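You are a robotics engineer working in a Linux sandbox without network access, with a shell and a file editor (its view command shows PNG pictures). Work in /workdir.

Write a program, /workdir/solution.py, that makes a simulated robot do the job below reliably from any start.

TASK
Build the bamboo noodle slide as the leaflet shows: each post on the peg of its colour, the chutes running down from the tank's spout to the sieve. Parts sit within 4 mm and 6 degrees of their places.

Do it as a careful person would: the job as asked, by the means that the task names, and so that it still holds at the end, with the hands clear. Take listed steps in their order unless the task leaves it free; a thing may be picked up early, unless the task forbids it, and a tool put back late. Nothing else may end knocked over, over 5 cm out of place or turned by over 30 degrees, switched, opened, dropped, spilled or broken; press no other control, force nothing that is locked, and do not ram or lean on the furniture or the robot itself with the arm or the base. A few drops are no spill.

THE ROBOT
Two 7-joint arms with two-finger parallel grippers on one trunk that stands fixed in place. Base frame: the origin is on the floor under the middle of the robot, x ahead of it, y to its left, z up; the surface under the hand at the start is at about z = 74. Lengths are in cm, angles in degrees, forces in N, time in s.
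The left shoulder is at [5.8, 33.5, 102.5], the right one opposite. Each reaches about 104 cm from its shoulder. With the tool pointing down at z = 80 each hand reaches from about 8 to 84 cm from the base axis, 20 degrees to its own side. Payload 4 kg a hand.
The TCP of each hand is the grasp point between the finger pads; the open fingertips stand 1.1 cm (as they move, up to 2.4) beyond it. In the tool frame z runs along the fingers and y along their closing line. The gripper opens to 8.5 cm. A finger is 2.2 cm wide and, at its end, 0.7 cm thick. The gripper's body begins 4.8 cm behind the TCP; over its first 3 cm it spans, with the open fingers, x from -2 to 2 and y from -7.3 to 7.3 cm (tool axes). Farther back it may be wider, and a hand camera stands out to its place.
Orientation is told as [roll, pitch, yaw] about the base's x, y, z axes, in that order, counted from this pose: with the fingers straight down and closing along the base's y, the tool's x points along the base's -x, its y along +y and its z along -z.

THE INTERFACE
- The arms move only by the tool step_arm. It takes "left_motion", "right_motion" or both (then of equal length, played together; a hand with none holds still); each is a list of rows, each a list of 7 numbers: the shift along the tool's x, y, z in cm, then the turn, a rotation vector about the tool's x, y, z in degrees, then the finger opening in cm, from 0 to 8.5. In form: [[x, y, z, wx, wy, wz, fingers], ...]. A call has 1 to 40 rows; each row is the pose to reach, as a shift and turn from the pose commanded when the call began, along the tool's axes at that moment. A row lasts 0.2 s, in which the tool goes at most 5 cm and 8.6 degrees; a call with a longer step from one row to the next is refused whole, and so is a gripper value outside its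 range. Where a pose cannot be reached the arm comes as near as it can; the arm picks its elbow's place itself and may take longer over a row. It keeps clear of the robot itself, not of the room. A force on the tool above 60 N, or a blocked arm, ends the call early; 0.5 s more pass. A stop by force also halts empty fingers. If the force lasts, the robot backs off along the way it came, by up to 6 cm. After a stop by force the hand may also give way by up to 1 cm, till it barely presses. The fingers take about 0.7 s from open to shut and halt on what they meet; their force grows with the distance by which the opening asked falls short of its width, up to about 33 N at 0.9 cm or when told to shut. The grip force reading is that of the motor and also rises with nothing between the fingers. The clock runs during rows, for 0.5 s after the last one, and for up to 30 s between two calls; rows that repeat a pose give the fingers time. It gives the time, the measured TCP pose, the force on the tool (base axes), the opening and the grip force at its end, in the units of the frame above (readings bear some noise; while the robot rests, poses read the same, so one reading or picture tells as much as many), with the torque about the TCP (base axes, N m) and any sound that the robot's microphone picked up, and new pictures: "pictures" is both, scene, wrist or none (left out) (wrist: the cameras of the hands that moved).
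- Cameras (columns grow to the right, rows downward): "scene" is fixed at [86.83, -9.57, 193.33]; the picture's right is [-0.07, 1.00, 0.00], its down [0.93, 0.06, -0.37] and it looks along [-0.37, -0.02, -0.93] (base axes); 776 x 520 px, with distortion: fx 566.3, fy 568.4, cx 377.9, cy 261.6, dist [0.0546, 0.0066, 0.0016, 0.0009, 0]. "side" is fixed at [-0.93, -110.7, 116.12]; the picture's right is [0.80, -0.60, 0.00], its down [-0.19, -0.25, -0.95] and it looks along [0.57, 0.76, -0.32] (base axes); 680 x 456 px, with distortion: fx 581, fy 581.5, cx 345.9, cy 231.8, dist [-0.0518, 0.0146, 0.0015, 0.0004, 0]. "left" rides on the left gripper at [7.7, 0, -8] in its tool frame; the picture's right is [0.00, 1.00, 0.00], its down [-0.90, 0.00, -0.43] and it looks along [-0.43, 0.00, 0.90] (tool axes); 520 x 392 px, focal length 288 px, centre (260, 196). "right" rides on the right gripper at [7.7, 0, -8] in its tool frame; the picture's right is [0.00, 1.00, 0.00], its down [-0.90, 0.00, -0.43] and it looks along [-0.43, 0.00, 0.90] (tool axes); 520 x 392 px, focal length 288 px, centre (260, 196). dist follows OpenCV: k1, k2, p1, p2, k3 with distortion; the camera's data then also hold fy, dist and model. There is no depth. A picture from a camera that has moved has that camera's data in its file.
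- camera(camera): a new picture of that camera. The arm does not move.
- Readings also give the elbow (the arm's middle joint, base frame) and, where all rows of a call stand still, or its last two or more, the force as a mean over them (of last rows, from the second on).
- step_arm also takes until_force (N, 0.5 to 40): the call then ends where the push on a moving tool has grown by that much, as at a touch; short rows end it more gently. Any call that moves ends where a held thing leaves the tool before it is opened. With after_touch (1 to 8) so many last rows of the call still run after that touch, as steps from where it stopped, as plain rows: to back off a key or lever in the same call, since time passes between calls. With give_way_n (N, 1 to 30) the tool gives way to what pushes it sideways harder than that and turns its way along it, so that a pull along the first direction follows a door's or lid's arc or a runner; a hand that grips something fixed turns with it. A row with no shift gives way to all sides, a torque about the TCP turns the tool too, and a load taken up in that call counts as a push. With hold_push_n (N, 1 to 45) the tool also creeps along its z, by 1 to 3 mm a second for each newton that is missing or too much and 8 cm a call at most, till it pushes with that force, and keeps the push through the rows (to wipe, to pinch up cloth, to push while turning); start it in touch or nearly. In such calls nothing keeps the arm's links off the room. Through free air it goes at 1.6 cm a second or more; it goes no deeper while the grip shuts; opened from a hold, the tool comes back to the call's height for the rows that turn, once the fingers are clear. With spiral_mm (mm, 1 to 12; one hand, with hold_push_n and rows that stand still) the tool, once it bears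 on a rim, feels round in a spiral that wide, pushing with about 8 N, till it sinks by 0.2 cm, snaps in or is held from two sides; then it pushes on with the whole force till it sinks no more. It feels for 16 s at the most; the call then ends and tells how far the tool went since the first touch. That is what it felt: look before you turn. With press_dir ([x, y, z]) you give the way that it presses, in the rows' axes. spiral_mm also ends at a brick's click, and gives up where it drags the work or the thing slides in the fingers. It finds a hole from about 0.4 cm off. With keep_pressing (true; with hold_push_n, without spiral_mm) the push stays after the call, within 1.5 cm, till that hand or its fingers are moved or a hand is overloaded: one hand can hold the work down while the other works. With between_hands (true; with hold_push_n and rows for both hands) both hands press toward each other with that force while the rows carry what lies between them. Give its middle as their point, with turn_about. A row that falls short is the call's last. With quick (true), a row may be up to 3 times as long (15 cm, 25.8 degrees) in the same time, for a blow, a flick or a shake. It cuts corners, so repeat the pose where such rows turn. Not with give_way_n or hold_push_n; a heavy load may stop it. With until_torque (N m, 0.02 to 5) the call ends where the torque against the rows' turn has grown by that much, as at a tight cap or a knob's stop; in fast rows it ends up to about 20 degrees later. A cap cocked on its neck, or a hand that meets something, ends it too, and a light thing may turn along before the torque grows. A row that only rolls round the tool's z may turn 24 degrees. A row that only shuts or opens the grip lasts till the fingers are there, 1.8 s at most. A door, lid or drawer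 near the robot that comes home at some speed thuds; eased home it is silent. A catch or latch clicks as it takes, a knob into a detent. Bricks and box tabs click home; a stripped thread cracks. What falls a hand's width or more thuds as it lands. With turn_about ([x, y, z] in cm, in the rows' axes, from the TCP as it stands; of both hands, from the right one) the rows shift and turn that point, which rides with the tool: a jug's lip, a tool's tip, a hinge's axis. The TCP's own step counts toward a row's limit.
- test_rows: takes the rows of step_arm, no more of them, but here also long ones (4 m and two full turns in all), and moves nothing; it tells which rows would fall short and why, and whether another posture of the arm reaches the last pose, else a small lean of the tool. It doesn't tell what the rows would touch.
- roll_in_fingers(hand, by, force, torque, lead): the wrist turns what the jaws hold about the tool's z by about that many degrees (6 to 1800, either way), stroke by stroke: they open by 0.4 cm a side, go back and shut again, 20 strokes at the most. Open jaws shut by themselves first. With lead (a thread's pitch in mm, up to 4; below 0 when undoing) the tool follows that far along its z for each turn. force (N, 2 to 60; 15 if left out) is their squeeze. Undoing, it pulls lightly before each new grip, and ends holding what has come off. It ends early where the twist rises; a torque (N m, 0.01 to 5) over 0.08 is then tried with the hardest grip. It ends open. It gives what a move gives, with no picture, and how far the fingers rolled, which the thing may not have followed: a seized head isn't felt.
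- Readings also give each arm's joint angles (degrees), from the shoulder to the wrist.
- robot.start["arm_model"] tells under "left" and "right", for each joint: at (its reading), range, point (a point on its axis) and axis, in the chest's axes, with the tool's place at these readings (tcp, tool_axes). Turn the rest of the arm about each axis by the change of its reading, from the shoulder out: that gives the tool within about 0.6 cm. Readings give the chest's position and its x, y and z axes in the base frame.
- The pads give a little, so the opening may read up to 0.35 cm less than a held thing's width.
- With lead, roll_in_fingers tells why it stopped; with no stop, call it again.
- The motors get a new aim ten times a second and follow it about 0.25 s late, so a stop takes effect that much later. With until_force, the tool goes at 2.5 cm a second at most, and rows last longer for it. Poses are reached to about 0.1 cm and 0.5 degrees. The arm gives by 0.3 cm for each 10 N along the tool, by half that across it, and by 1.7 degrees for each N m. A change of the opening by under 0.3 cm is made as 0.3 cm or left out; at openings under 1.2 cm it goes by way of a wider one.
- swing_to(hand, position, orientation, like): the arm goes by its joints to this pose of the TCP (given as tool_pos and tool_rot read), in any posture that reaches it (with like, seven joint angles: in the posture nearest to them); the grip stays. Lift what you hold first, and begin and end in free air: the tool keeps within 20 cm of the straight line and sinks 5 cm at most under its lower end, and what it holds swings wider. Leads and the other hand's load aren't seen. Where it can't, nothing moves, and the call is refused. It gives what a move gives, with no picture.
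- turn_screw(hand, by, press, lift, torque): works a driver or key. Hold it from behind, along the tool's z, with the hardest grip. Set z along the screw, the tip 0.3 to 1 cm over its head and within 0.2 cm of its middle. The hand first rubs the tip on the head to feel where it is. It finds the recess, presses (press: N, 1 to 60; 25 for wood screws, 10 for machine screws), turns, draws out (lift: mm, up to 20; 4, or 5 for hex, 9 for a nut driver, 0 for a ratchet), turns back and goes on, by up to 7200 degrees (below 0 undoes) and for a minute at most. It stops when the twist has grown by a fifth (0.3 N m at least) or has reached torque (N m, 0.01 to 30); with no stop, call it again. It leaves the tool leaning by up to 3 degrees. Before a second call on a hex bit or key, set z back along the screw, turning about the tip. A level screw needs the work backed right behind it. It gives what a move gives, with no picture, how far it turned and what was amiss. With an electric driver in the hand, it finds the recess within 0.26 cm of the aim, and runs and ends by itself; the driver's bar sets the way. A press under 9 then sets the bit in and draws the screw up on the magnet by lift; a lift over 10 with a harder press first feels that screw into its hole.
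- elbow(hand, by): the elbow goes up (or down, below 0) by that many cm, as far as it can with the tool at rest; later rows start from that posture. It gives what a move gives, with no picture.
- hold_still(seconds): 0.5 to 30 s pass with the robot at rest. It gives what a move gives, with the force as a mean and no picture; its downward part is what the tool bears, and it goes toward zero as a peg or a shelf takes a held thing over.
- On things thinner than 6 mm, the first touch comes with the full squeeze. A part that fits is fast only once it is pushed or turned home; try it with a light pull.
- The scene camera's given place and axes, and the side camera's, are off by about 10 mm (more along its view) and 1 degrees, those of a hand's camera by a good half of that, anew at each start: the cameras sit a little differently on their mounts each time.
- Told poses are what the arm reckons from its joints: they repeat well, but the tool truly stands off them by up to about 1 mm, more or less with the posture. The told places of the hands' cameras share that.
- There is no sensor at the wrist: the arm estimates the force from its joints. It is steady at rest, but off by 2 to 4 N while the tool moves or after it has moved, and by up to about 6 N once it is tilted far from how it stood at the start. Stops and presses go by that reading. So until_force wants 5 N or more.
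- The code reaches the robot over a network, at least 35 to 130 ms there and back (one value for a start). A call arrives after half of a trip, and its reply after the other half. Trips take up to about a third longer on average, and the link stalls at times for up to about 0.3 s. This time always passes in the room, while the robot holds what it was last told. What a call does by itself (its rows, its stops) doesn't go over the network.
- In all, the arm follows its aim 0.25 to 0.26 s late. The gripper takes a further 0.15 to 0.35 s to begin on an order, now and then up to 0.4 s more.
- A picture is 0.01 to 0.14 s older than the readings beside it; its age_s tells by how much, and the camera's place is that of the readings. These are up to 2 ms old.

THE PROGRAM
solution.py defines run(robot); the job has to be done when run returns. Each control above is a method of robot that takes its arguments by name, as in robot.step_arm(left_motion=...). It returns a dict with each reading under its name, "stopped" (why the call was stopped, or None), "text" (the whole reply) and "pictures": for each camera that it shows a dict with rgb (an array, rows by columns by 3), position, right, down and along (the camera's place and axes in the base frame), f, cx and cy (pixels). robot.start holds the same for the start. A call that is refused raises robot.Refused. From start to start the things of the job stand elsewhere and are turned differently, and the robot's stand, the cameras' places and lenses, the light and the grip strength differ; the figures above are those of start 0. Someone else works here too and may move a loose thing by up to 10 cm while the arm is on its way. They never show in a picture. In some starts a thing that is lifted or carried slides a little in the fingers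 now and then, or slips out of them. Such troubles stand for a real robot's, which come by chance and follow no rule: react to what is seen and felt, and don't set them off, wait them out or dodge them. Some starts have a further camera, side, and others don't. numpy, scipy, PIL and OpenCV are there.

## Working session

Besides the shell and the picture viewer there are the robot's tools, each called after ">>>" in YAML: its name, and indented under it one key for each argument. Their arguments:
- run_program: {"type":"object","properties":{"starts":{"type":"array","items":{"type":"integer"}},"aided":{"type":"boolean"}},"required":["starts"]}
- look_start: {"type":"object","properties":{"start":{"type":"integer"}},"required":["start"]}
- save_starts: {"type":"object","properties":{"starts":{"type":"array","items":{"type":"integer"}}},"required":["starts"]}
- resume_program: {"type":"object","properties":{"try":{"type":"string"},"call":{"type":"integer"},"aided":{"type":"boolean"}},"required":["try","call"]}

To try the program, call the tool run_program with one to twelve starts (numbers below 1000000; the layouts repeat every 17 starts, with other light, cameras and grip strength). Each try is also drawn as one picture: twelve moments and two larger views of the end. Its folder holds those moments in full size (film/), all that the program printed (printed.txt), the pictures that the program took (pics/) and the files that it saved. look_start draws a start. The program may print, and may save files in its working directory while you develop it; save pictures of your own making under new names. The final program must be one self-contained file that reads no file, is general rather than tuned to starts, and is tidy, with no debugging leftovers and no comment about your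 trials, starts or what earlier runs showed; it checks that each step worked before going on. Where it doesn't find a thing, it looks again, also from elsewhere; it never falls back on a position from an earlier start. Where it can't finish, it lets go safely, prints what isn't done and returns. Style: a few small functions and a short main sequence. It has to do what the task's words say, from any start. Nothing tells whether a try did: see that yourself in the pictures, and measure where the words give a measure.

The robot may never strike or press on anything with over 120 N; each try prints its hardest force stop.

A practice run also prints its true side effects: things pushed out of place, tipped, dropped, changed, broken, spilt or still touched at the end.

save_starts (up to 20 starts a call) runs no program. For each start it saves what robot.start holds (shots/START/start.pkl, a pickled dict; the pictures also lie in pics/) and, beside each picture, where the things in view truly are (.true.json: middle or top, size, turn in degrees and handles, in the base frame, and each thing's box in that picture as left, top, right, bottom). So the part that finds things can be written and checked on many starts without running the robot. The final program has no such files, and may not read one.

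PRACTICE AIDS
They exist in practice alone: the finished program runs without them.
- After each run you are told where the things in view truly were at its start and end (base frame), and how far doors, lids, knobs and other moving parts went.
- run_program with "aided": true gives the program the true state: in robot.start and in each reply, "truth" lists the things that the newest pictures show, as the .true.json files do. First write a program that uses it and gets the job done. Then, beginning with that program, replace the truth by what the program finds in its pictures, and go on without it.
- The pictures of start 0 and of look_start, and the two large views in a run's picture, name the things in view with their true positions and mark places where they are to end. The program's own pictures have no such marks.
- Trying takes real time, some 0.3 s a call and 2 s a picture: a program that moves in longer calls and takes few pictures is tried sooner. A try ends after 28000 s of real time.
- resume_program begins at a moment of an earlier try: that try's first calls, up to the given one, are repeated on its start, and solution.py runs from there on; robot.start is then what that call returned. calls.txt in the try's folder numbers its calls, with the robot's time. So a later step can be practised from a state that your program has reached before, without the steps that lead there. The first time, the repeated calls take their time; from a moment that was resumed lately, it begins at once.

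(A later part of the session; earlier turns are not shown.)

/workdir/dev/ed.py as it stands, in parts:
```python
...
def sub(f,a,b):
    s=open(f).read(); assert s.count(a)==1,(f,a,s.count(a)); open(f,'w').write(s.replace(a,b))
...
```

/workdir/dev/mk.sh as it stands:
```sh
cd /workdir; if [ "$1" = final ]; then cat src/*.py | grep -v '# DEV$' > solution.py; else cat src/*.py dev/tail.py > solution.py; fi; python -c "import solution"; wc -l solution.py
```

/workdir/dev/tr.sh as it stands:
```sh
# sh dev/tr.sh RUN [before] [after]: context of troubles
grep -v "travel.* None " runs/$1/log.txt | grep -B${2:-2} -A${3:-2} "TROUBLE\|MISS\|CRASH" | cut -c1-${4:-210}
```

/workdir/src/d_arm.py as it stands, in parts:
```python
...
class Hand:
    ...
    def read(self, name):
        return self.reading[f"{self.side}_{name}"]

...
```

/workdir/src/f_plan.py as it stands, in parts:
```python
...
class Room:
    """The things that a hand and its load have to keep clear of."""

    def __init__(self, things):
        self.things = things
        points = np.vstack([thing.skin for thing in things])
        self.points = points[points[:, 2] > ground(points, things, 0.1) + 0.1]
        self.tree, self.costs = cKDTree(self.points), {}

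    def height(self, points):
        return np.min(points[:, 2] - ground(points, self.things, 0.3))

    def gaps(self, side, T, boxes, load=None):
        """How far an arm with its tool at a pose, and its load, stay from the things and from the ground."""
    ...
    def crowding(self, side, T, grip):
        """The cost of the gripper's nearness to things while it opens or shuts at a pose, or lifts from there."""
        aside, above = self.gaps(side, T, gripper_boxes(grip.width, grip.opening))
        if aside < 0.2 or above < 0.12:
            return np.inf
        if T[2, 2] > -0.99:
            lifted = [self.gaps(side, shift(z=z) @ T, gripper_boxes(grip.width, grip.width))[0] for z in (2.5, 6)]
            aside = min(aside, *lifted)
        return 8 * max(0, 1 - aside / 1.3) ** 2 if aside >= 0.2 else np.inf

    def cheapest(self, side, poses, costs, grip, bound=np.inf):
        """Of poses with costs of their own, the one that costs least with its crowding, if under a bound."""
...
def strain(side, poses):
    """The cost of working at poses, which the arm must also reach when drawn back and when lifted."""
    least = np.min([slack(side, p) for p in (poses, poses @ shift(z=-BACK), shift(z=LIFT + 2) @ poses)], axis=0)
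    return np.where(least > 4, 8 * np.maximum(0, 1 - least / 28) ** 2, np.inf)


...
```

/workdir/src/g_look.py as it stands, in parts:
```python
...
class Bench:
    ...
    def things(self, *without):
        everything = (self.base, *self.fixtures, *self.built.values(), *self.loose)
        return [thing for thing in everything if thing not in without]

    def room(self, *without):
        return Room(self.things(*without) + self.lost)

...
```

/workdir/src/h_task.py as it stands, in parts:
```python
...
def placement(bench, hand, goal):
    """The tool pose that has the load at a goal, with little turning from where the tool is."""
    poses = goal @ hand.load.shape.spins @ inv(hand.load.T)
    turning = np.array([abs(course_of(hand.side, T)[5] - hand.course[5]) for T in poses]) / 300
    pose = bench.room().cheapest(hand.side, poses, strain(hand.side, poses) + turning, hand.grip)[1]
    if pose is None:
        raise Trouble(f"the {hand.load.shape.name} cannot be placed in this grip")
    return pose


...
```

>>> run_program:
  starts: [14,15,16,0]
  aided: true

```text
start 14: the program ran to its end; ended at 622 s after 274 calls; force stops 0; side effects: none; picture: runs/020_start14/film.png
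truly, at the start (base frame, cm): noodle slide base middle [52.1, -28.3, 75.7], turned -90.0 degrees; red-banded bamboo post middle [56.0, -7.0, 77.3], turned -90.0 degrees; red-banded bamboo post middle [40.5, 18.8, 76.5], turned 89.0 degrees; yellow-banded bamboo post middle [56.0, -0.8, 79.2], turned -90.0 degrees; yellow-banded bamboo post middle [73.4, 15.2, 78.4], turned 116.0 degrees; blue-banded bamboo post middle [56.0, 5.4, 81.1], turned -90.0 degrees; blue-banded bamboo post middle [62.8, 5.4, 81.1], turned -90.0 degrees; white-banded bamboo post middle [56.0, 11.6, 82.8], turned -90.0 degrees; white-banded bamboo post middle [62.8, 11.6, 82.8], turned -90.0 degrees; bamboo chute middle [52.1, -60.1, 77.2], turned 87.0 degrees; bamboo chute middle [58.9, -60.5, 77.2], turned 87.0 degrees; bamboo chute middle [72.6, -67.2, 76.9], turned -16.0 degrees; bamboo water tank middle [52.1, 23.2, 78.0], turned -83.0 degrees; cane spout middle [32.2, 11.6, 74.6], turned 114.0 degrees; tank lid middle [62.7, 19.8, 75.3], turned 147.0 degrees; striped dipping cup middle [48.2, 1.7, 77.1], turned -90.0 degrees
truly, at the end (base frame, cm): noodle slide base middle [52.1, -28.3, 75.7], turned -90.0 degrees; red-banded bamboo post middle [42.9, -26.4, 78.1], turned -90.0 degrees; red-banded bamboo post middle [43.0, -37.4, 78.1], turned 89.0 degrees; yellow-banded bamboo post middle [58.5, -38.7, 80.0], turned -89.0 degrees; yellow-banded bamboo post middle [47.5, -38.8, 80.0], turned 117.0 degrees; blue-banded bamboo post middle [60.2, -23.2, 81.9], turned -105.0 degrees; blue-banded bamboo post middle [60.3, -34.2, 81.9], turned 90.0 degrees; white-banded bamboo post middle [57.6, -16.1, 83.6], turned -104.0 degrees; white-banded bamboo post middle [62.8, -16.1,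 83.6], turned -89.0 degrees; bamboo chute middle [53.0, -38.7, 85.8], turned -180.0 degrees; bamboo chute middle [60.3, -28.7, 89.6], turned -90.0 degrees; bamboo chute middle [43.0, -31.9, 82.0], turned 91.0 degrees; bamboo water tank middle [60.2, -16.9, 94.6], turned -91.0 degrees; cane spout middle [60.1, -21.7, 93.9], turned -92.0 degrees; tank lid middle [60.3, -16.1, 99.2], turned 117.0 degrees; striped dipping cup middle [52.7, -24.5, 77.9], turned -88.0 degrees
The slide is built.

start 15: the program ran to its end; ended at 686 s after 283 calls; force stops 0; side effects: none; picture: runs/020_start15/film.png
truly, at the start (base frame, cm): noodle slide base middle [52.4, -29.0, 75.7], turned -91.0 degrees; red-banded bamboo post middle [56.0, -7.0, 77.3], turned -90.0 degrees; red-banded bamboo post middle [65.9, 19.2, 76.5], turned -83.0 degrees; yellow-banded bamboo post middle [56.0, -0.8, 79.2], turned -90.0 degrees; yellow-banded bamboo post middle [39.2, 12.9, 79.2], turned -33.0 degrees; blue-banded bamboo post middle [56.0, 5.4, 81.1], turned -90.0 degrees; blue-banded bamboo post middle [62.8, 5.4, 81.1], turned -90.0 degrees; white-banded bamboo post middle [56.0, 11.6, 82.8], turned -90.0 degrees; white-banded bamboo post middle [62.8, 11.6, 82.8], turned -90.0 degrees; bamboo chute middle [49.6, -59.6, 77.2], turned 90.0 degrees; bamboo chute middle [40.6, -79.1, 76.4], turned -170.0 degrees; bamboo chute middle [62.0, -54.7, 77.2], turned 137.0 degrees; bamboo water tank middle [47.4, 9.3, 78.8], turned -90.0 degrees; cane spout middle [69.7, 10.5, 74.6], turned -68.0 degrees; tank lid middle [51.5, 20.2, 75.3], turned -111.0 degrees; striped dipping cup middle [48.0, -6.8, 77.1], turned -141.0 degrees
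truly, at the end (base frame, cm): noodle slide base middle [52.4, -29.0, 75.7], turned -91.0 degrees; red-banded bamboo post middle [43.3, -38.0, 78.1], turned -91.0 degrees; red-banded bamboo post middle [43.4, -27.0, 78.1], turned -127.0 degrees; yellow-banded bamboo post middle [58.7, -39.5, 80.0], turned -91.0 degrees; yellow-banded bamboo post middle [47.7, -39.4, 80.0], turned -34.0 degrees; blue-banded bamboo post middle [60.7, -24.0, 81.9], turned -105.0 degrees; blue-banded bamboo post middle [60.6, -35.0, 81.9], turned 89.0 degrees; white-banded bamboo post middle [63.3, -16.9, 83.6], turned -105.0 degrees; white-banded bamboo post middle [58.1, -16.8, 83.6], turned -90.0 degrees; bamboo chute middle [60.6, -29.5, 89.6], turned -91.0 degrees; bamboo chute middle [53.2, -39.5, 85.8], turned 179.0 degrees; bamboo chute middle [43.3, -32.5, 82.0], turned 89.0 degrees; bamboo water tank middle [60.7, -17.6, 94.6], turned -91.0 degrees; cane spout middle [60.7, -22.4, 93.9], turned -89.0 degrees; tank lid middle [60.8, -16.9, 99.2], turned -111.0 degrees; striped dipping cup middle [52.1, -33.0, 77.9], turned 171.0 degrees
Trying again: things have moved.
The slide is built.

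start 16: the program ran to its end; ended at 910 s after 395 calls; force stops 0; side effects: none; picture: runs/020_start16/film.png
truly, at the start (base frame, cm): noodle slide base middle [47.7, -25.0, 75.7], turned -89.0 degrees; red-banded bamboo post middle [51.0, -2.0, 77.3], turned -90.0 degrees; red-banded bamboo post middle [73.9, 9.4, 76.5], turned 60.0 degrees; yellow-banded bamboo post middle [51.0, 4.2, 79.2], turned -90.0 degrees; yellow-banded bamboo post middle [58.1, 6.0, 79.2], turned 22.0 degrees; blue-banded bamboo post middle [51.0, 10.4, 81.1], turned -90.0 degrees; blue-banded bamboo post middle [57.8, 10.4, 81.1], turned -90.0 degrees; white-banded bamboo post middle [51.0, 16.6, 82.8], turned -90.0 degrees; white-banded bamboo post middle [57.8, 16.6, 82.8], turned -90.0 degrees; bamboo chute middle [47.1, -55.4, 77.2], turned 94.0 degrees; bamboo chute middle [54.1, -60.8, 77.2], turned -89.0 degrees; bamboo chute middle [60.7, -54.5, 77.2], turned -86.0 degrees; bamboo water tank middle [31.7, 23.3, 78.4], turned 10.0 degrees; cane spout middle [33.6, 10.1, 75.4], turned -178.0 degrees; tank lid middle [44.7, 27.9, 75.3], turned 166.0 degrees; striped dipping cup middle [43.2, 6.7, 77.1], turned -90.0 degrees
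truly, at the end (base frame, cm): noodle slide base middle [47.7, -25.0, 75.7], turned -89.0 degrees; red-banded bamboo post middle [38.6, -23.2, 78.1], turned -89.0 degrees; red-banded bamboo post middle [38.7, -34.2, 78.1], turned 16.0 degrees; yellow-banded bamboo post middle [54.2, -35.4, 80.0], turned -89.0 degrees; yellow-banded bamboo post middle [43.3, -35.5, 80.0], turned 38.0 degrees; blue-banded bamboo post middle [55.8, -19.9, 81.9], turned -89.0 degrees; blue-banded bamboo post middle [56.0, -30.9, 81.9], turned 136.0 degrees; white-banded bamboo post middle [53.1, -12.7, 83.6], turned -104.0 degrees; white-banded bamboo post middle [58.3, -12.7, 83.6], turned -89.0 degrees; bamboo chute middle [55.9, -25.3, 89.6], turned -89.0 degrees; bamboo chute middle [38.6, -28.7, 82.0], turned 91.0 degrees; bamboo chute middle [48.7, -35.4, 85.8], turned -179.0 degrees; bamboo water tank middle [55.7, -13.5, 94.6], turned -90.0 degrees; cane spout middle [55.7, -18.4, 93.9], turned -90.0 degrees; tank lid middle [55.7, -12.7, 99.2], turned 168.0 degrees; striped dipping cup middle [47.4, -28.9, 77.9], turned -44.0 degrees
Trying again: the sieve cannot be placed in this grip.
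Trying again: the right hand was stopped on its way.
Trying again: things have moved.
Trying again: things have moved.
The slide is built.

start 0: the program ran to its end; ended at 680 s after 292 calls; force stops 0; side effects: none; picture: runs/020_start0/film.png
truly, at the start (base frame, cm): noodle slide base middle [48.6, -19.4, 75.7], turned -91.0 degrees; red-banded bamboo post middle [51.0, 3.0, 77.3], turned -90.0 degrees; red-banded bamboo post middle [37.2, 14.3, 77.3], turned -138.0 degrees; yellow-banded bamboo post middle [51.0, 9.2, 79.2], turned -90.0 degrees; yellow-banded bamboo post middle [61.6, 36.2, 78.4], turned -4.0 degrees; blue-banded bamboo post middle [51.0, 15.4, 81.1], turned -90.0 degrees; blue-banded bamboo post middle [57.8, 15.4, 81.1], turned -90.0 degrees; white-banded bamboo post middle [51.0, 21.6, 82.8], turned -90.0 degrees; white-banded bamboo post middle [57.8, 21.6, 82.8], turned -90.0 degrees; bamboo chute middle [44.6, -49.6, 77.2], turned 90.0 degrees; bamboo chute middle [51.4, -49.6, 77.2], turned 90.0 degrees; bamboo chute middle [73.7, -59.7, 76.4], turned -122.0 degrees; bamboo water tank middle [35.6, 24.9, 78.5], turned -142.0 degrees; cane spout middle [54.3, 5.4, 75.4], turned -91.0 degrees; tank lid middle [49.2, 30.4, 75.3], turned -135.0 degrees; striped dipping cup middle [43.2, 11.7, 77.1], turned -90.0 degrees
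truly, at the end (base frame, cm): noodle slide base middle [48.6, -19.4, 75.7], turned -91.0 degrees; red-banded bamboo post middle [39.5, -17.3, 78.1], turned -76.0 degrees; red-banded bamboo post middle [39.3, -28.3, 78.1], turned 161.0 degrees; yellow-banded bamboo post middle [54.8, -30.0, 80.0], turned -91.0 degrees; yellow-banded bamboo post middle [43.8, -29.7, 80.0], turned -49.0 degrees; blue-banded bamboo post middle [56.9, -14.5, 81.9], turned -91.0 degrees; blue-banded bamboo post middle [56.7, -25.5, 81.9], turned 134.0 degrees; white-banded bamboo post middle [59.6, -7.4, 83.6], turned -91.0 degrees; white-banded bamboo post middle [54.4, -7.3, 83.6], turned -91.0 degrees; bamboo chute middle [49.3, -29.9, 85.8], turned 179.0 degrees; bamboo chute middle [39.4, -22.8, 82.0], turned 89.0 degrees; bamboo chute middle [56.8, -20.0, 89.6], turned -91.0 degrees; bamboo water tank middle [57.0, -8.1, 94.6], turned -91.0 degrees; cane spout middle [56.9, -12.9, 93.9], turned 89.0 degrees; tank lid middle [57.0, -7.4, 99.2], turned 149.0 degrees; striped dipping cup middle [49.3, -15.6, 77.9], turned -90.0 degrees
Trying again: the sieve cannot be placed in this grip.
The slide is built.
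```

```bash
cd /workdir; sh dev/tr.sh runs/020_start16 6 5 230; echo ------; sh dev/tr.sh runs/020_start0 6 5 230
```

```text
------grep: runs/runs/020_start16/log.txt: No such file or directory
grep: runs/runs/020_start0/log.txt: No such file or directory
```

View /workdir/runs/020_start16/film.png

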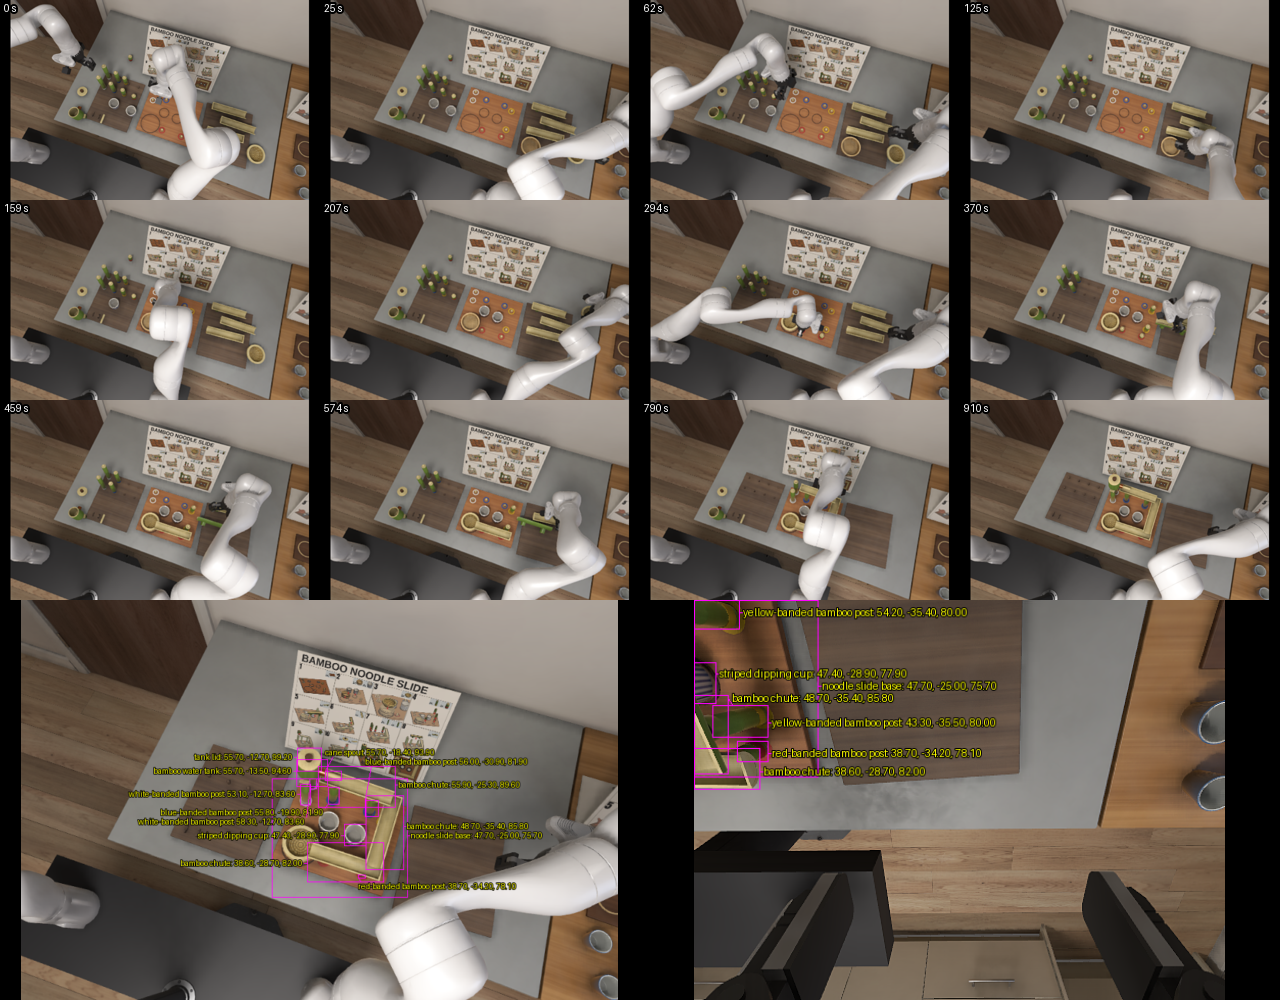

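```bash
cd /workdir; cat dev/tr.sh; sh dev/tr.sh 020_start16 6 5 230; echo ------; sh dev/tr.sh 020_start0 6 5 230
```

```text
# sh dev/tr.sh RUN [before] [after]: context of troubles
grep -v "travel.* None " runs/$1/log.txt | grep -B${2:-2} -A${3:-2} "TROUBLE\|MISS\|CRASH" | cut -c1-${4:-210}
[71 183s] touch True 0.05 [ 0.9 -0.9 -3.6] [0.1  0.02 0.05 0.19 0.06 0.04]
[74 186s] placed #12 2 0.45 [-0.01  0.01  0.   -0.    0.   -0.  ] [-0.01  0.01  0.  ] cup [ 47.3  -29.    77.88] yaw -134.3 tilt 0.0 true [47.4, -28.9, 77.9] -44.0 0
[74 186s] STEP 3
[74 186s] plan 3 right 5.7 sieve [ 42.94 -72.67  76.03] yaw -179.3 tilt 9.0 [ 44.13 -77.29  78.85   9.     0.7   15.65] [ 44.22 -15.86  82.46  -0.    -0.    90.7 ] False
[76 194s] measure #13 0.68 [ 0.02  0.   -0.02 -0.39  0.04  0.03] sieve [ 42.96 -72.66  76.01] yaw -179.3 tilt 8.7 
[78 198s] grasp None 1.04 1.05 21.8 [-0.07 -0.06  0.02  0.15 -0.16 -0.15]
[79 199s] TROUBLE 3 the sieve cannot be placed in this grip
[81 207s] load #14 0.67 [ 0.01 -0.01 -0.08 -0.31  0.25 -0.04] 1.04 sieve [ 65.6  -75.44  78.21] yaw 29.9 tilt 0.6 
[83 210s] down [ 0.03 -0.03  0.05  0.22 -0.1  -0.08]
[86 213s] plan 3 right 6.3 sieve [ 65.46 -75.42  75.57] yaw 29.9 tilt 0.0 [ 61.76 -73.28  79.08   0.     0.   239.93] [ 44.22 -15.86  82.46  -0.    -0.    90.7 ] False
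[88 216s] measure #15 0.76 [ 0.01 -0.01  0.   -0.   -0.    0.  ] sieve [ 65.48 -75.43  75.57] yaw 29.9 tilt 0.0 
[90 220s] grasp None 1.07 1.05 22.3 [ 0.01 -0.02 -0.03  0.04 -0.14 -0.06]
--
[148 352s] placed #35 7 0.34 [-0.04  0.06  0.   -0.   -0.   -0.  ] [-0.04  0.06  0.  ] yellow post [ 43.17 -35.4   80.  ] yaw -164.4 tilt 0.0 true [43.3, -35.5, 80.0] 38.0 0
[148 352s] STEP 8
[148 352s] plan 8 right 2.6 chute [ 47.06 -55.43  77.27] yaw 93.6 tilt 0.0 [ 46.94 -53.57  79.62 -14.97  -0.95 273.65] [ 38.57 -26.79  84.42 -15.    -0.19 270.73] False
[150 359s] measure #36 0.63 [-0.01  0.16  0.    0.    0.   -0.04] chute [ 47.05 -55.27  77.27] yaw 93.6 tilt 0.0 true [47.1, -55.4, 77.2] 94.0 0
[152 364s] grasp None 4.14 4.16 21.8 [-0.    0.    0.05  0.01 -0.19  0.16]
[154 367s] travel right [ 46.57 -26.79  87.77] stopped in row 6 (right hand): the held thing left the tool; the commanded pose is now the measured one [-2.73 18.57  1.16  0.1   0.   -2.38] [-18.7  31.8 -18.6 104.7  33.9  48.7  72.
[154 367s] TROUBLE 8 the right hand was stopped on its way
[160 380s] search 0.44 chute [ 48.9  -48.8   77.56] yaw 90.8 tilt 34.8 true [49.0, -48.8, 77.5] 91.0 35
[160 380s] plan 8 right 3.1 chute [ 54.12 -60.71  77.27] yaw -88.7 tilt 0.0 [ 54.16 -62.58  79.62  15.     0.33  91.26] [ 38.57 -26.79  84.42 -15.    -0.19 270.73] False
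[162 387s] measure #37 0.54 [ 0.02 -0.12  0.   -0.   -0.   -0.06] chute [ 54.14 -60.83  77.27] yaw -88.8 tilt 0.0 true [54.1, -60.8, 77.2] -89.0 0
[164 391s] grasp None 4.14 4.16 21.8 [-0.03  0.09 -0.08  0.1  -0.09  0.07]
[167 400s] load #38 0.53 [ 0.09  0.01 -0.04 -0.75  0.21 -0.05] 4.14 chute [ 46.58 -28.55  85.48] yaw 90.8 tilt 0.9 true [46.6, -28.6, 85.4] 91.0 0
[167 400s] site #39 0.36 [ 0.04 -0.11  0.   -0.    0.    0.07] base [ 47.7  -25.01  75.71] yaw -89.3 tilt 0.0 true [47.7, -25.0, 75.7] -89.0 0
[167 400s] support #40 0.36 [-0.03 -0.15  0.    0.   -0.   -0.  ] red post [ 38.67 -34.36  78.1 ] yaw 135.7 tilt 0.0 true [38.8, -34.2, 78.1] 16.0 0
[167 400s] support #41 0.41 [-0.03 -0.07 -0.    0.   -0.    0.  ] red post [ 38.52 -23.24  78.1 ] yaw -179.3 tilt 0.0 true [38.6, -23.2, 78.1] -89.0 0
[169 407s] touch True 1.11 [-0.1 -0.2 -1.9] [ 0.06  0.    1.11  0.01 -0.13  0.1 ]
[169 407s] MISS (0, 0)
[172 412s] load #42 0.54 [-0.01 -0.    0.01  0.48  0.06  0.05] 4.14 chute [ 46.61 -28.89  85.56] yaw 90.7 tilt 0.3 true [46.6, -29.0, 85.5] 91.0 0
[172 412s] site #43 0.34 [-0.01  0.    0.   -0.   -0.   -0.02] base [ 47.69 -25.    75.71] yaw -89.3 tilt 0.0 true [47.7, -25.0, 75.7] -89.0 0
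[172 412s] support #44 0.35 [ 0.   -0.01 -0.   -0.    0.   -0.  ] red post [ 38.66 -34.37  78.1 ] yaw 135.7 tilt 0.0 true [38.8, -34.2, 78.1] 16.0 0
[172 412s] support #45 0.42 [ 0.01 -0.01 -0.   -0.   -0.   -0.  ] red post [ 38.51 -23.24  78.1 ] yaw -179.3 tilt 0.0 true [38.6, -23.2, 78.1] -89.0 0
[174 419s] touch True 1.12 [ 0.  -0.5 -3.2] [ 0.02  0.02  1.12 -0.13 -0.07 -0.12]
[174 419s] MISS (0, 0)
[177 424s] load #46 0.53 [-0.04  0.04 -0.04  0.07  0.17 -0.02] 4.14 chute [ 46.54 -28.86  85.45] yaw 91.0 tilt 0.4 true [46.5, -28.9, 85.4] 91.0 0
[177 424s] site #47 0.33 [ 0.01  0.01  0.    0.   -0.    0.  ] base [ 47.69 -24.99  75.71] yaw -89.3 tilt 0.0 true [47.7, -25.0, 75.7] -89.0 0
[177 424s] support #48 0.36 [ 0.01 -0.01 -0.   -0.    0.    0.  ] red post [ 38.67 -34.37  78.1 ] yaw 135.7 tilt 0.0 true [38.8, -34.2, 78.1] 16.0 0
[177 424s] support #49 0.41 [-0.   -0.01 -0.   -0.   -0.    0.  ] red post [ 38.52 -23.24  78.1 ] yaw -179.3 tilt 0.0 true [38.6, -23.2, 78.1] -89.0 0
[179 431s] touch True 1.15 [ 1.  -0.9 -2.4] [-0.01 -0.02  1.15  0.13  0.1  -0.19]
[179 431s] MISS (0.22, 90)
[182 436s] load #50 0.54 [ 0.02 -0.01  0.01  0.34 -0.01 -0.03] 4.14 chute [ 46.51 -28.87  85.45] yaw 90.9 tilt 0.5 true [46.5, -28.9, 85.3] 91.0 0
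[182 436s] site #51 0.34 [-0.01  0.    0.    0.   -0.   -0.03] base [ 47.69 -25.    75.71] yaw -89.4 tilt 0.0 true [47.7, -25.0, 75.7] -89.0 0
[182 436s] support #52 0.36 [-0.   -0.02 -0.   -0.    0.   -0.  ] red post [ 38.66 -34.39  78.1 ] yaw 135.6 tilt 0.0 true [38.8, -34.2, 78.1] 16.0 0
[182 436s] support #53 0.42 [-0.   -0.01 -0.   -0.   -0.   -0.  ] red post [ 38.51 -23.25  78.1 ] yaw -179.4 tilt 0.0 true [38.6, -23.2, 78.1] -89.0 0
[184 443s] touch True 0.09 [ 0.7  0.  -2.2] [0.01 0.02 0.09 0.02 0.05 0.1 ]
[187 446s] placed #54 8 0.67 [ 0.03  0.2   0.   -0.   -0.   -0.24] [0.03 0.2  0.  ] chute [ 38.61 -28.69  82.07] yaw 90.5 tilt 0.0 true [38.6, -28.7, 82.0] 91.0 0
[187 446s] STEP 9
[187 446s] plan 9 right 0.0 chute [ 60.64 -54.51  77.27] yaw -86.5 tilt 0.0 [ 60.54 -52.98  79.65  -0.    -0.   273.53] [ 50.29 -35.49  88.25  -0.    -0.   180.02] False
[189 450s] measure #55 0.68 [ 0.01  0.07 -0.    0.    0.    0.07] chute [ 60.65 -54.44  77.27] yaw -86.4 tilt 0.0 true [60.7, -54.5, 77.2] -86.0 0
[189 450s] gone 0.11 chute [ 48.9  -48.8   77.51] yaw 90.8 tilt 34.8
[189 450s] gone #56 chute [ 48.9  -48.8   77.51] yaw 90.8 tilt 34.8 true [50.5, -48.9, 76.9] 88.0 77
[189 450s] TROUBLE 9 things have moved
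[195 463s] search 0.28 chute [ 50.45 -48.91  76.92] yaw 87.9 tilt 78.6 true [50.5, -48.9, 76.9] 88.0 77
[222 521s] search 0.27 chute [ 50.45 -48.93  76.97] yaw 87.8 tilt 78.9 true [50.5, -48.9, 76.9] 88.0 77
[222 521s] plan 9 right 0.6 chute [ 60.65 -54.44  77.27] yaw -86.4 tilt 0.0 [ 60.55 -52.92  79.65  -0.     0.   273.61] [ 50.29 -35.49  88.25  -0.    -0.   180.02] False
[225 544s] measure #57 0.09 [-1.13  0.68  0.17  1.27 -3.34  3.17] chute [ 59.37 -53.82  77.43] yaw -83.2 tilt 3.6 
[225 544s] TROUBLE 9 things have moved
[231 558s] search 0.41 chute [ 55.56 -56.49  77.33] yaw -82.8 tilt 0.4 true [55.6, -56.6, 77.2] -83.0 0
[231 558s] plan 9 right 3.4 chute [ 55.56 -56.49  77.27] yaw -82.8 tilt 0.0 [ 56.05 -60.34  79.62 -14.88  -1.89 277.23] [ 44.88 -35.49  88.22  -0.    15.   180.02] False
[234 571s] measure #58 0.64 [ 0.01  0.03 -0.    0.   -0.   -0.01] chute [ 55.57 -56.46  77.27] yaw -82.8 tilt 0.0 true [55.6, -56.6, 77.2] -83.0 0
[236 575s] grasp None 4.22 4.16 21.8 [-0.08  0.02 -0.02  0.27  0.23  0.17]
[239 582s] load #59 0.72 [-0.1   0.01 -0.    0.07  0.11 -0.38] 4.22 chute [ 52.65 -42.43  89.29] yaw -179.4 tilt 0.4 true [52.7, -42.5, 89.2] -179.0 1
--
[257 615s] plan 11 right 0.4 blue post [57.75 10.41 81.1 ] yaw 180.0 tilt 0.0 [ 57.62  10.28  85.29  10.61 -10.61 225.  ] [ 56.   -30.76  86.09 -15.    -0.2   90.78] False
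[259 620s] measure #68 0.37 [ 0.05 -0.09  0.    0.   -0.    0.  ] blue post [57.8  10.32 81.1 ] yaw -180.0 tilt 0.0 true [57.8, 10.4, 81.1] -90.0 0
[261 625s] grasp None 2.33 2.38 22.4 [-0.01 -0.01 -0.03  0.14  0.14  0.05]
[265 634s] load #69 0.27 [-0.17 -0.01  0.04 -0.17  0.11 -0.1 ] 2.33 blue post [ 57.19 -28.66  86.04] yaw 46.0 tilt 0.3 true [57.2, -28.7, 85.9] 136.0 0
[265 634s] site #70 0.36 [-0.05  0.25  0.   -0.    0.    0.29] base [ 47.6  -24.87  75.71] yaw -88.9 tilt 0.0 true [47.7, -25.0, 75.7] -89.0 0
[267 638s] touch True 1.93 [-1.   1.7 -3. ] [ 0.03  0.04  1.93  0.19 -0.1  -0.14]
[267 638s] MISS (0, 0)
[270 641s] load #71 0.26 [-0.01 -0.03  0.04 -0.04  0.02 -0.02] 2.33 blue post [ 57.21 -28.53  86.03] yaw 45.9 tilt 0.4 true [57.2, -28.6, 86.0] 136.0 0
[270 641s] site #72 0.36 [ 0.01  0.01  0.   -0.   -0.   -0.04] base [ 47.61 -24.86  75.71] yaw -89.0 tilt 0.0 true [47.7, -25.0, 75.7] -89.0 0
[272 646s] touch True 0.09 [ 0.9  0.5 -1.5] [-0.02 -0.04  0.09 -0.13  0.04  0.19]
[275 649s] placed #73 11 0.49 [-0.   -0.36 -0.13 -1.74  0.07  0.  ] [-0.   -0.36 -0.13] blue post [ 55.96 -30.86  81.76] yaw 46.0 tilt 1.7 true [56.0, -30.8, 81.9] 136.0 0
[275 649s] STEP 12
--
[330 767s] grasp None 4.14 4.16 22.1 [ 0.04 -0.02  0.01  0.   -0.2  -0.07]
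[333 775s] load #87 0.53 [-0.09 -0.07 -0.05  0.34  2.2  -0.08] 4.14 chute [ 62.93 -21.42  93.05] yaw -88.9 tilt 2.4 true [63.0, -21.4, 93.0] -89.0 4
[333 775s] site #88 0.36 [-0.11  0.12 -0.   -0.   -0.   -0.08] base [ 47.58 -24.97  75.71] yaw -89.2 tilt 0.0 true [47.7, -25.0, 75.7] -89.0 0
[333 775s] support #89 0.56 [-0.02  0.05  0.   -0.    0.   -0.  ] blue post [ 55.76 -19.77  81.9 ] yaw -179.2 tilt 0.0 true [55.8, -19.9, 81.9] -89.0 0
[333 775s] support #90 0.37 [-0.06  0.04 -0.    0.    0.    0.  ] blue post [ 55.84 -30.98  81.76] yaw 45.7 tilt 1.7 true [56.0, -30.8, 81.9] 136.0 0
[335 780s] touch True 1.07 [-1.   0.4 -2.6] [ 0.07  0.07  1.07 -0.    0.16 -0.37]
[335 780s] MISS (0, 0)
[338 783s] load #91 0.53 [ 0.04  0.01 -0.02  0.58  0.16  0.06] 4.14 chute [ 62.74 -21.2   93.11] yaw -89.4 tilt 0.9 true [62.8, -21.1, 93.1] -89.0 3
[338 783s] site #92 0.35 [ 0.   -0.04 -0.   -0.   -0.   -0.02] base [ 47.59 -25.01  75.71] yaw -89.3 tilt 0.0 true [47.7, -25.0, 75.7] -89.0 0
[338 783s] support #93 0.54 [-0.01  0.02  0.   -0.    0.    0.  ] blue post [ 55.75 -19.79  81.9 ] yaw -179.3 tilt 0.0 true [55.8, -19.9, 81.9] -89.0 0
[338 783s] support #94 0.31 [-0.02  0.01 -0.    0.    0.    0.  ] blue post [ 55.83 -31.    81.76] yaw 45.7 tilt 1.7 true [56.0, -30.8, 81.9] 136.0 0
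[340 789s] touch True 0.09 [-0.9 -0.4 -4.2] [ 0.08 -0.06  0.09  0.04  0.18  0.11]
------
[77 205s] touch True 0.06 [ 1.3 -1.9  0.6] [ 0.04  0.01  0.06 -0.14 -0.07 -0.01]
[80 208s] placed #13 2 0.54 [ 0.04 -0.04  0.   -0.    0.    0.  ] [ 0.04 -0.04  0.  ] cup [ 48.13 -23.32  77.88] yaw -136.1 tilt 0.0 
[80 208s] STEP 3
[80 208s] plan 3 right 5.7 sieve [ 34.   -57.3   76.37] yaw 180.0 tilt 0.0 [ 37.02 -60.33  79.88   0.     0.    44.97] [ 38.01 -12.74  82.46  -0.    -0.   313.92] False
[82 215s] measure #14 0.79 [ 0.06  0.07 -0.    0.   -0.   -0.02] sieve [ 34.06 -57.23  76.37] yaw 179.9 tilt 0.0 
[84 219s] grasp None 1.07 1.05 33.1 [ 0.04 -0.06  0.01  0.07 -0.07 -0.15]
[85 221s] TROUBLE 3 the sieve cannot be placed in this grip
[87 225s] load #15 0.82 [-0.07  0.08 -0.1  -0.36  0.21  0.2 ] 1.07 sieve [ 47.99 -70.39  78.12] yaw 179.8 tilt 0.4 
[89 228s] down [ 0.02 -0.04  0.09 -0.32 -0.03  0.25]
[92 231s] plan 3 right 6.5 sieve [ 48.01 -70.6   75.57] yaw -179.7 tilt 0.0 [ 48.03 -74.88  79.08  -0.     0.   180.26] [ 38.01 -12.74  82.46  -0.    -0.   133.92] False
[94 237s] measure #16 0.83 [-0.05  0.03 -0.    0.   -0.    0.02] sieve [ 47.96 -70.57  75.57] yaw -179.7 tilt 0.0 
[96 241s] grasp None 1.04 1.05 32.8 [-0.02  0.01 -0.04 -0.4   0.2   0.17]
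```

```bash
cd /workdir; cat dev/ed.py; cat > /tmp/e.py <<'EOF'
exec(open('dev/ed.py').read())
sub(F, '''    """The things that a hand and its load have to keep clear of."""

    def __init__(self, things):
        self.things = things
''', '''    """The things that a hand and its load have to keep clear of; a gripper at work, by a margin at least."""

    def __init__(self, things, margin=0.2):
        self.things, self.margin = things, margin
''')
sub(F, "if aside < 0.2 or above < 0.12:", "if aside < self.margin or above < 0.6 * self.margin:")
sub(F, "if aside >= 0.2 else np.inf", "if aside >= self.margin else np.inf")
sub(H, "pose = bench.room().cheapest(hand.side, poses, strain(hand.side, poses) + turning, hand.grip)[1]",
 "room = Room(bench.things() + bench.lost, margin=0.06)\n    pose = room.cheapest(hand.side, poses, strain(hand.side, poses) + turning, hand.grip)[1]")
EOF
python /tmp/e.py; sh dev/mk.sh
```

```text
A,B,C,D,E,F,G,H=['src/'+n for n in 'a_geometry.py b_parts.py c_sight.py d_arm.py e_bench.py f_plan.py g_look.py h_task.py'.split()]
def sub(f,a,b):
    s=open(f).read(); assert s.count(a)==1,(f,a,s.count(a)); open(f,'w').write(s.replace(a,b))
def swap(f,start,end,new):
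    s=open(f).read(); a=s.index(start); b=s.index(end,a+1) if end else len(s); open(f,'w').write(s[:a]+new+s[b:])
1852 solution.py
```

>>> run_program:
  starts: [3,4,2,12]
  aided: true

```text
start 3: the program ran to its end; ended at 644 s after 280 calls; force stops 0; side effects: none; picture: runs/021_start3/film.png
truly, at the start (base frame, cm): noodle slide base middle [49.2, -23.6, 75.7], turned -90.0 degrees; red-banded bamboo post middle [51.0, -2.0, 77.3], turned -90.0 degrees; red-banded bamboo post middle [33.5, 0.4, 77.3], turned -140.0 degrees; yellow-banded bamboo post middle [51.0, 4.2, 79.2], turned -90.0 degrees; yellow-banded bamboo post middle [63.7, 23.0, 78.4], turned -44.0 degrees; blue-banded bamboo post middle [51.0, 10.4, 81.1], turned -90.0 degrees; blue-banded bamboo post middle [57.8, 10.4, 81.1], turned -90.0 degrees; white-banded bamboo post middle [51.0, 16.6, 82.8], turned -90.0 degrees; white-banded bamboo post middle [57.8, 16.6, 82.8], turned -90.0 degrees; bamboo chute middle [45.9, -54.2, 77.2], turned 89.0 degrees; bamboo chute middle [52.6, -54.3, 77.2], turned 89.0 degrees; bamboo chute middle [59.4, -54.5, 77.2], turned -91.0 degrees; bamboo water tank middle [40.5, 29.1, 78.0], turned 58.0 degrees; cane spout middle [44.2, 14.5, 75.4], turned 33.0 degrees; tank lid middle [35.2, 6.7, 76.1], turned -90.0 degrees; striped dipping cup middle [43.2, 6.7, 77.1], turned -90.0 degrees
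truly, at the end (base frame, cm): noodle slide base middle [49.2, -23.6, 75.7], turned -90.0 degrees; red-banded bamboo post middle [40.1, -21.7, 78.1], turned -91.0 degrees; red-banded bamboo post middle [40.1, -32.6, 78.1], turned -50.0 degrees; yellow-banded bamboo post middle [55.6, -34.1, 80.0], turned -90.0 degrees; yellow-banded bamboo post middle [44.6, -34.0, 80.0], turned -14.0 degrees; blue-banded bamboo post middle [57.4, -18.6, 81.9], turned -90.0 degrees; blue-banded bamboo post middle [57.3, -29.6, 81.9], turned 135.0 degrees; white-banded bamboo post middle [54.8, -11.4, 83.6], turned -105.0 degrees; white-banded bamboo post middle [60.0, -11.4, 83.6], turned -90.0 degrees; bamboo chute middle [40.1, -27.2, 82.0], turned 90.0 degrees; bamboo chute middle [57.4, -24.1, 89.6], turned -91.0 degrees; bamboo chute middle [50.1, -34.0, 85.8], turned -180.0 degrees; bamboo water tank middle [57.4, -12.2, 94.6], turned -90.0 degrees; cane spout middle [57.4, -16.9, 93.9], turned -92.0 degrees; tank lid middle [57.5, -11.3, 99.2], turned -95.0 degrees; striped dipping cup middle [49.8, -19.8, 77.9], turned -90.0 degrees
The slide is built.

start 4: the program ran to its end; ended at 695 s after 292 calls; force stops 0; side effects: none; picture: runs/021_start4/film.png
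truly, at the start (base frame, cm): noodle slide base middle [43.6, -9.3, 75.7], turned -87.0 degrees; red-banded bamboo post middle [47.6, 11.9, 77.3], turned 151.0 degrees; red-banded bamboo post middle [35.3, 33.6, 77.3], turned 88.0 degrees; yellow-banded bamboo post middle [51.0, 19.2, 79.2], turned -90.0 degrees; yellow-banded bamboo post middle [32.6, 14.9, 79.2], turned -164.0 degrees; blue-banded bamboo post middle [51.0, 25.4, 81.1], turned -90.0 degrees; blue-banded bamboo post middle [57.8, 25.4, 81.1], turned -90.0 degrees; white-banded bamboo post middle [51.0, 31.6, 82.8], turned -90.0 degrees; white-banded bamboo post middle [57.8, 31.6, 82.8], turned -90.0 degrees; bamboo chute middle [47.3, -41.1, 77.2], turned 87.0 degrees; bamboo chute middle [54.1, -41.4, 77.2], turned 87.0 degrees; bamboo chute middle [60.9, -41.7, 77.2], turned -93.0 degrees; bamboo water tank middle [45.2, 39.7, 78.0], turned 5.0 degrees; cane spout middle [64.1, 34.0, 74.6], turned 153.0 degrees; tank lid middle [29.0, 29.1, 75.7], turned 1.0 degrees; striped dipping cup middle [43.2, 21.7, 77.1], turned -90.0 degrees
truly, at the end (base frame, cm): noodle slide base middle [43.6, -9.3, 75.7], turned -87.0 degrees; red-banded bamboo post middle [35.0, -18.8, 78.1], turned 139.0 degrees; red-banded bamboo post middle [34.5, -7.8, 78.1], turned 136.0 degrees; yellow-banded bamboo post middle [39.5, -20.0, 80.0], turned -118.0 degrees; yellow-banded bamboo post middle [50.6, -19.5, 80.0], turned -161.0 degrees; blue-banded bamboo post middle [51.6, -3.9, 81.9], turned -87.0 degrees; blue-banded bamboo post middle [52.1, -14.9, 81.9], turned 138.0 degrees; white-banded bamboo post middle [53.9, 3.4, 83.6], turned -87.0 degrees; white-banded bamboo post middle [48.6, 3.2, 83.6],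 turned -87.0 degrees; bamboo chute middle [34.7, -13.4, 82.0], turned 93.0 degrees; bamboo chute middle [51.8, -9.4, 89.6], turned -87.0 degrees; bamboo chute middle [45.0, -19.7, 85.8], turned -178.0 degrees; bamboo water tank middle [51.3, 2.5, 94.6], turned -88.0 degrees; cane spout middle [51.4, -2.4, 93.9], turned 91.0 degrees; tank lid middle [51.2, 3.3, 99.2], turned -73.0 degrees; striped dipping cup middle [44.1, -5.4, 77.9], turned -132.0 degrees
The slide is built.

start 2: the program ran to its end; ended at 685 s after 294 calls; force stops 0; side effects: slide spout is still touched; picture: runs/021_start2/film.png
truly, at the start (base frame, cm): noodle slide base middle [41.9, -8.5, 75.7], turned -90.0 degrees; red-banded bamboo post middle [46.0, 13.0, 77.3], turned -90.0 degrees; red-banded bamboo post middle [65.2, 33.0, 76.5], turned 56.0 degrees; yellow-banded bamboo post middle [46.0, 19.2, 79.2], turned -90.0 degrees; yellow-banded bamboo post middle [23.9, 23.3, 78.4], turned 105.0 degrees; blue-banded bamboo post middle [46.0, 25.4, 81.1], turned -90.0 degrees; blue-banded bamboo post middle [52.8, 25.4, 81.1], turned -90.0 degrees; white-banded bamboo post middle [46.0, 31.6, 82.8], turned -90.0 degrees; white-banded bamboo post middle [52.8, 31.6, 82.8], turned -90.0 degrees; bamboo chute middle [42.3, -40.5, 77.2], turned 83.0 degrees; bamboo chute middle [49.0, -41.3, 77.2], turned 83.0 degrees; bamboo chute middle [63.1, -46.5, 75.7], turned 72.0 degrees; bamboo water tank middle [44.1, 40.6, 78.0], turned -121.0 degrees; cane spout middle [50.1, 12.3, 75.4], turned 107.0 degrees; tank lid middle [32.0, 41.9, 75.3], turned -159.0 degrees; striped dipping cup middle [38.8, 19.4, 77.1], turned 11.0 degrees
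truly, at the end (base frame, cm): noodle slide base middle [41.9, -8.5, 75.7], turned -90.0 degrees; red-banded bamboo post middle [32.8, -6.6, 78.1], turned -104.0 degrees; red-banded bamboo post middle [32.8, -17.6, 78.1], turned 57.0 degrees; yellow-banded bamboo post middle [48.3, -18.9, 80.0], turned -90.0 degrees; yellow-banded bamboo post middle [37.3, -19.0, 80.0], turned 105.0 degrees; blue-banded bamboo post middle [50.1, -14.5, 81.9], turned 106.0 degrees; blue-banded bamboo post middle [50.1, -3.5, 81.9], turned -90.0 degrees; white-banded bamboo post middle [47.4, 3.7, 83.6], turned -90.0 degrees; white-banded bamboo post middle [52.7, 3.7, 83.6], turned -90.0 degrees; bamboo chute middle [42.8, -19.0, 85.8], turned -180.0 degrees; bamboo chute middle [32.8, -12.2, 82.0], turned 90.0 degrees; bamboo chute middle [50.1, -9.0, 89.6], turned -90.0 degrees; bamboo water tank middle [50.0, 2.9, 94.6], turned -89.0 degrees; cane spout middle [50.1, 12.4, 79.4], turned 107.0 degrees; tank lid middle [50.0, 3.7, 99.2], turned -113.0 degrees; striped dipping cup middle [42.4, -4.6, 77.9], turned 13.0 degrees
Trying again: there is no clear way.
Trying again: there is no clear way.
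Trying again: there is no clear way.
Trying again: there is no clear way.
Trying again: there is no clear way.
Trying again: there is no clear way.
Trying again: there is no clear way.
Trying again: there is no clear way.
Trying again: there is no clear way.
Trying again: there is no clear way.
Trying again: there is no clear way.
Trying again: there is no clear way.
Stopped: the spout could not be put in its place.
While withdrawing: there is no clear way.
While withdrawing: there is no clear way.
Not in place: spout.

start 12: the program ran to its end; ended at 787 s after 338 calls; force stops 0; side effects: none; picture: runs/021_start12/film.png
truly, at the start (base frame, cm): noodle slide base middle [46.2, -21.8, 75.7], turned 6.0 degrees; red-banded bamboo post middle [51.0, -2.0, 77.3], turned -90.0 degrees; red-banded bamboo post middle [47.1, 15.7, 77.3], turned 99.0 degrees; yellow-banded bamboo post middle [51.0, 4.2, 79.2], turned -90.0 degrees; yellow-banded bamboo post middle [58.3, 26.4, 78.4], turned -41.0 degrees; blue-banded bamboo post middle [51.0, 10.4, 81.1], turned -90.0 degrees; blue-banded bamboo post middle [57.8, 10.4, 81.1], turned -90.0 degrees; white-banded bamboo post middle [51.0, 16.6, 82.8], turned -90.0 degrees; white-banded bamboo post middle [57.8, 16.6, 82.8], turned -90.0 degrees; bamboo chute middle [44.9, -56.2, 77.2], turned 108.0 degrees; bamboo chute middle [51.3, -54.1, 77.2], turned 108.0 degrees; bamboo chute middle [57.8, -51.9, 77.2], turned -72.0 degrees; bamboo water tank middle [71.4, 25.5, 78.0], turned 127.0 degrees; cane spout middle [33.6, 23.0, 74.6], turned 134.0 degrees; tank lid middle [35.2, 6.7, 76.1], turned -90.0 degrees; striped dipping cup middle [43.2, 6.7, 77.1], turned -90.0 degrees
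truly, at the end (base frame, cm): noodle slide base middle [46.2, -21.8, 75.7], turned 6.0 degrees; red-banded bamboo post middle [56.2, -29.9, 78.1], turned -84.0 degrees; red-banded bamboo post middle [45.3, -31.1, 78.1], turned -106.0 degrees; yellow-banded bamboo post middle [55.9, -14.3, 80.0], turned -84.0 degrees; yellow-banded bamboo post middle [57.1, -25.3, 80.0], turned -50.0 degrees; blue-banded bamboo post middle [40.4, -14.2, 81.9], turned -83.0 degrees; blue-banded bamboo post middle [51.3, -13.0, 81.9], turned -94.0 degrees; white-banded bamboo post middle [33.5, -17.6, 83.6], turned -136.0 degrees; white-banded bamboo post middle [32.9, -12.4, 83.6], turned -80.0 degrees; bamboo chute middle [50.8, -30.5, 82.0], turned -174.0 degrees; bamboo chute middle [56.6, -19.8, 85.8], turned -84.0 degrees; bamboo chute middle [45.8, -13.6, 89.6], turned 6.0 degrees; bamboo water tank middle [34.0, -14.9, 94.6], turned 6.0 degrees; cane spout middle [38.9, -14.3, 93.9], turned 7.0 degrees; tank lid middle [33.3, -15.0, 99.2], turned -88.0 degrees; striped dipping cup middle [50.2, -21.9, 77.9], turned -78.0 degrees
Trying again: the blue post is not where it was.
The slide is built.
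```

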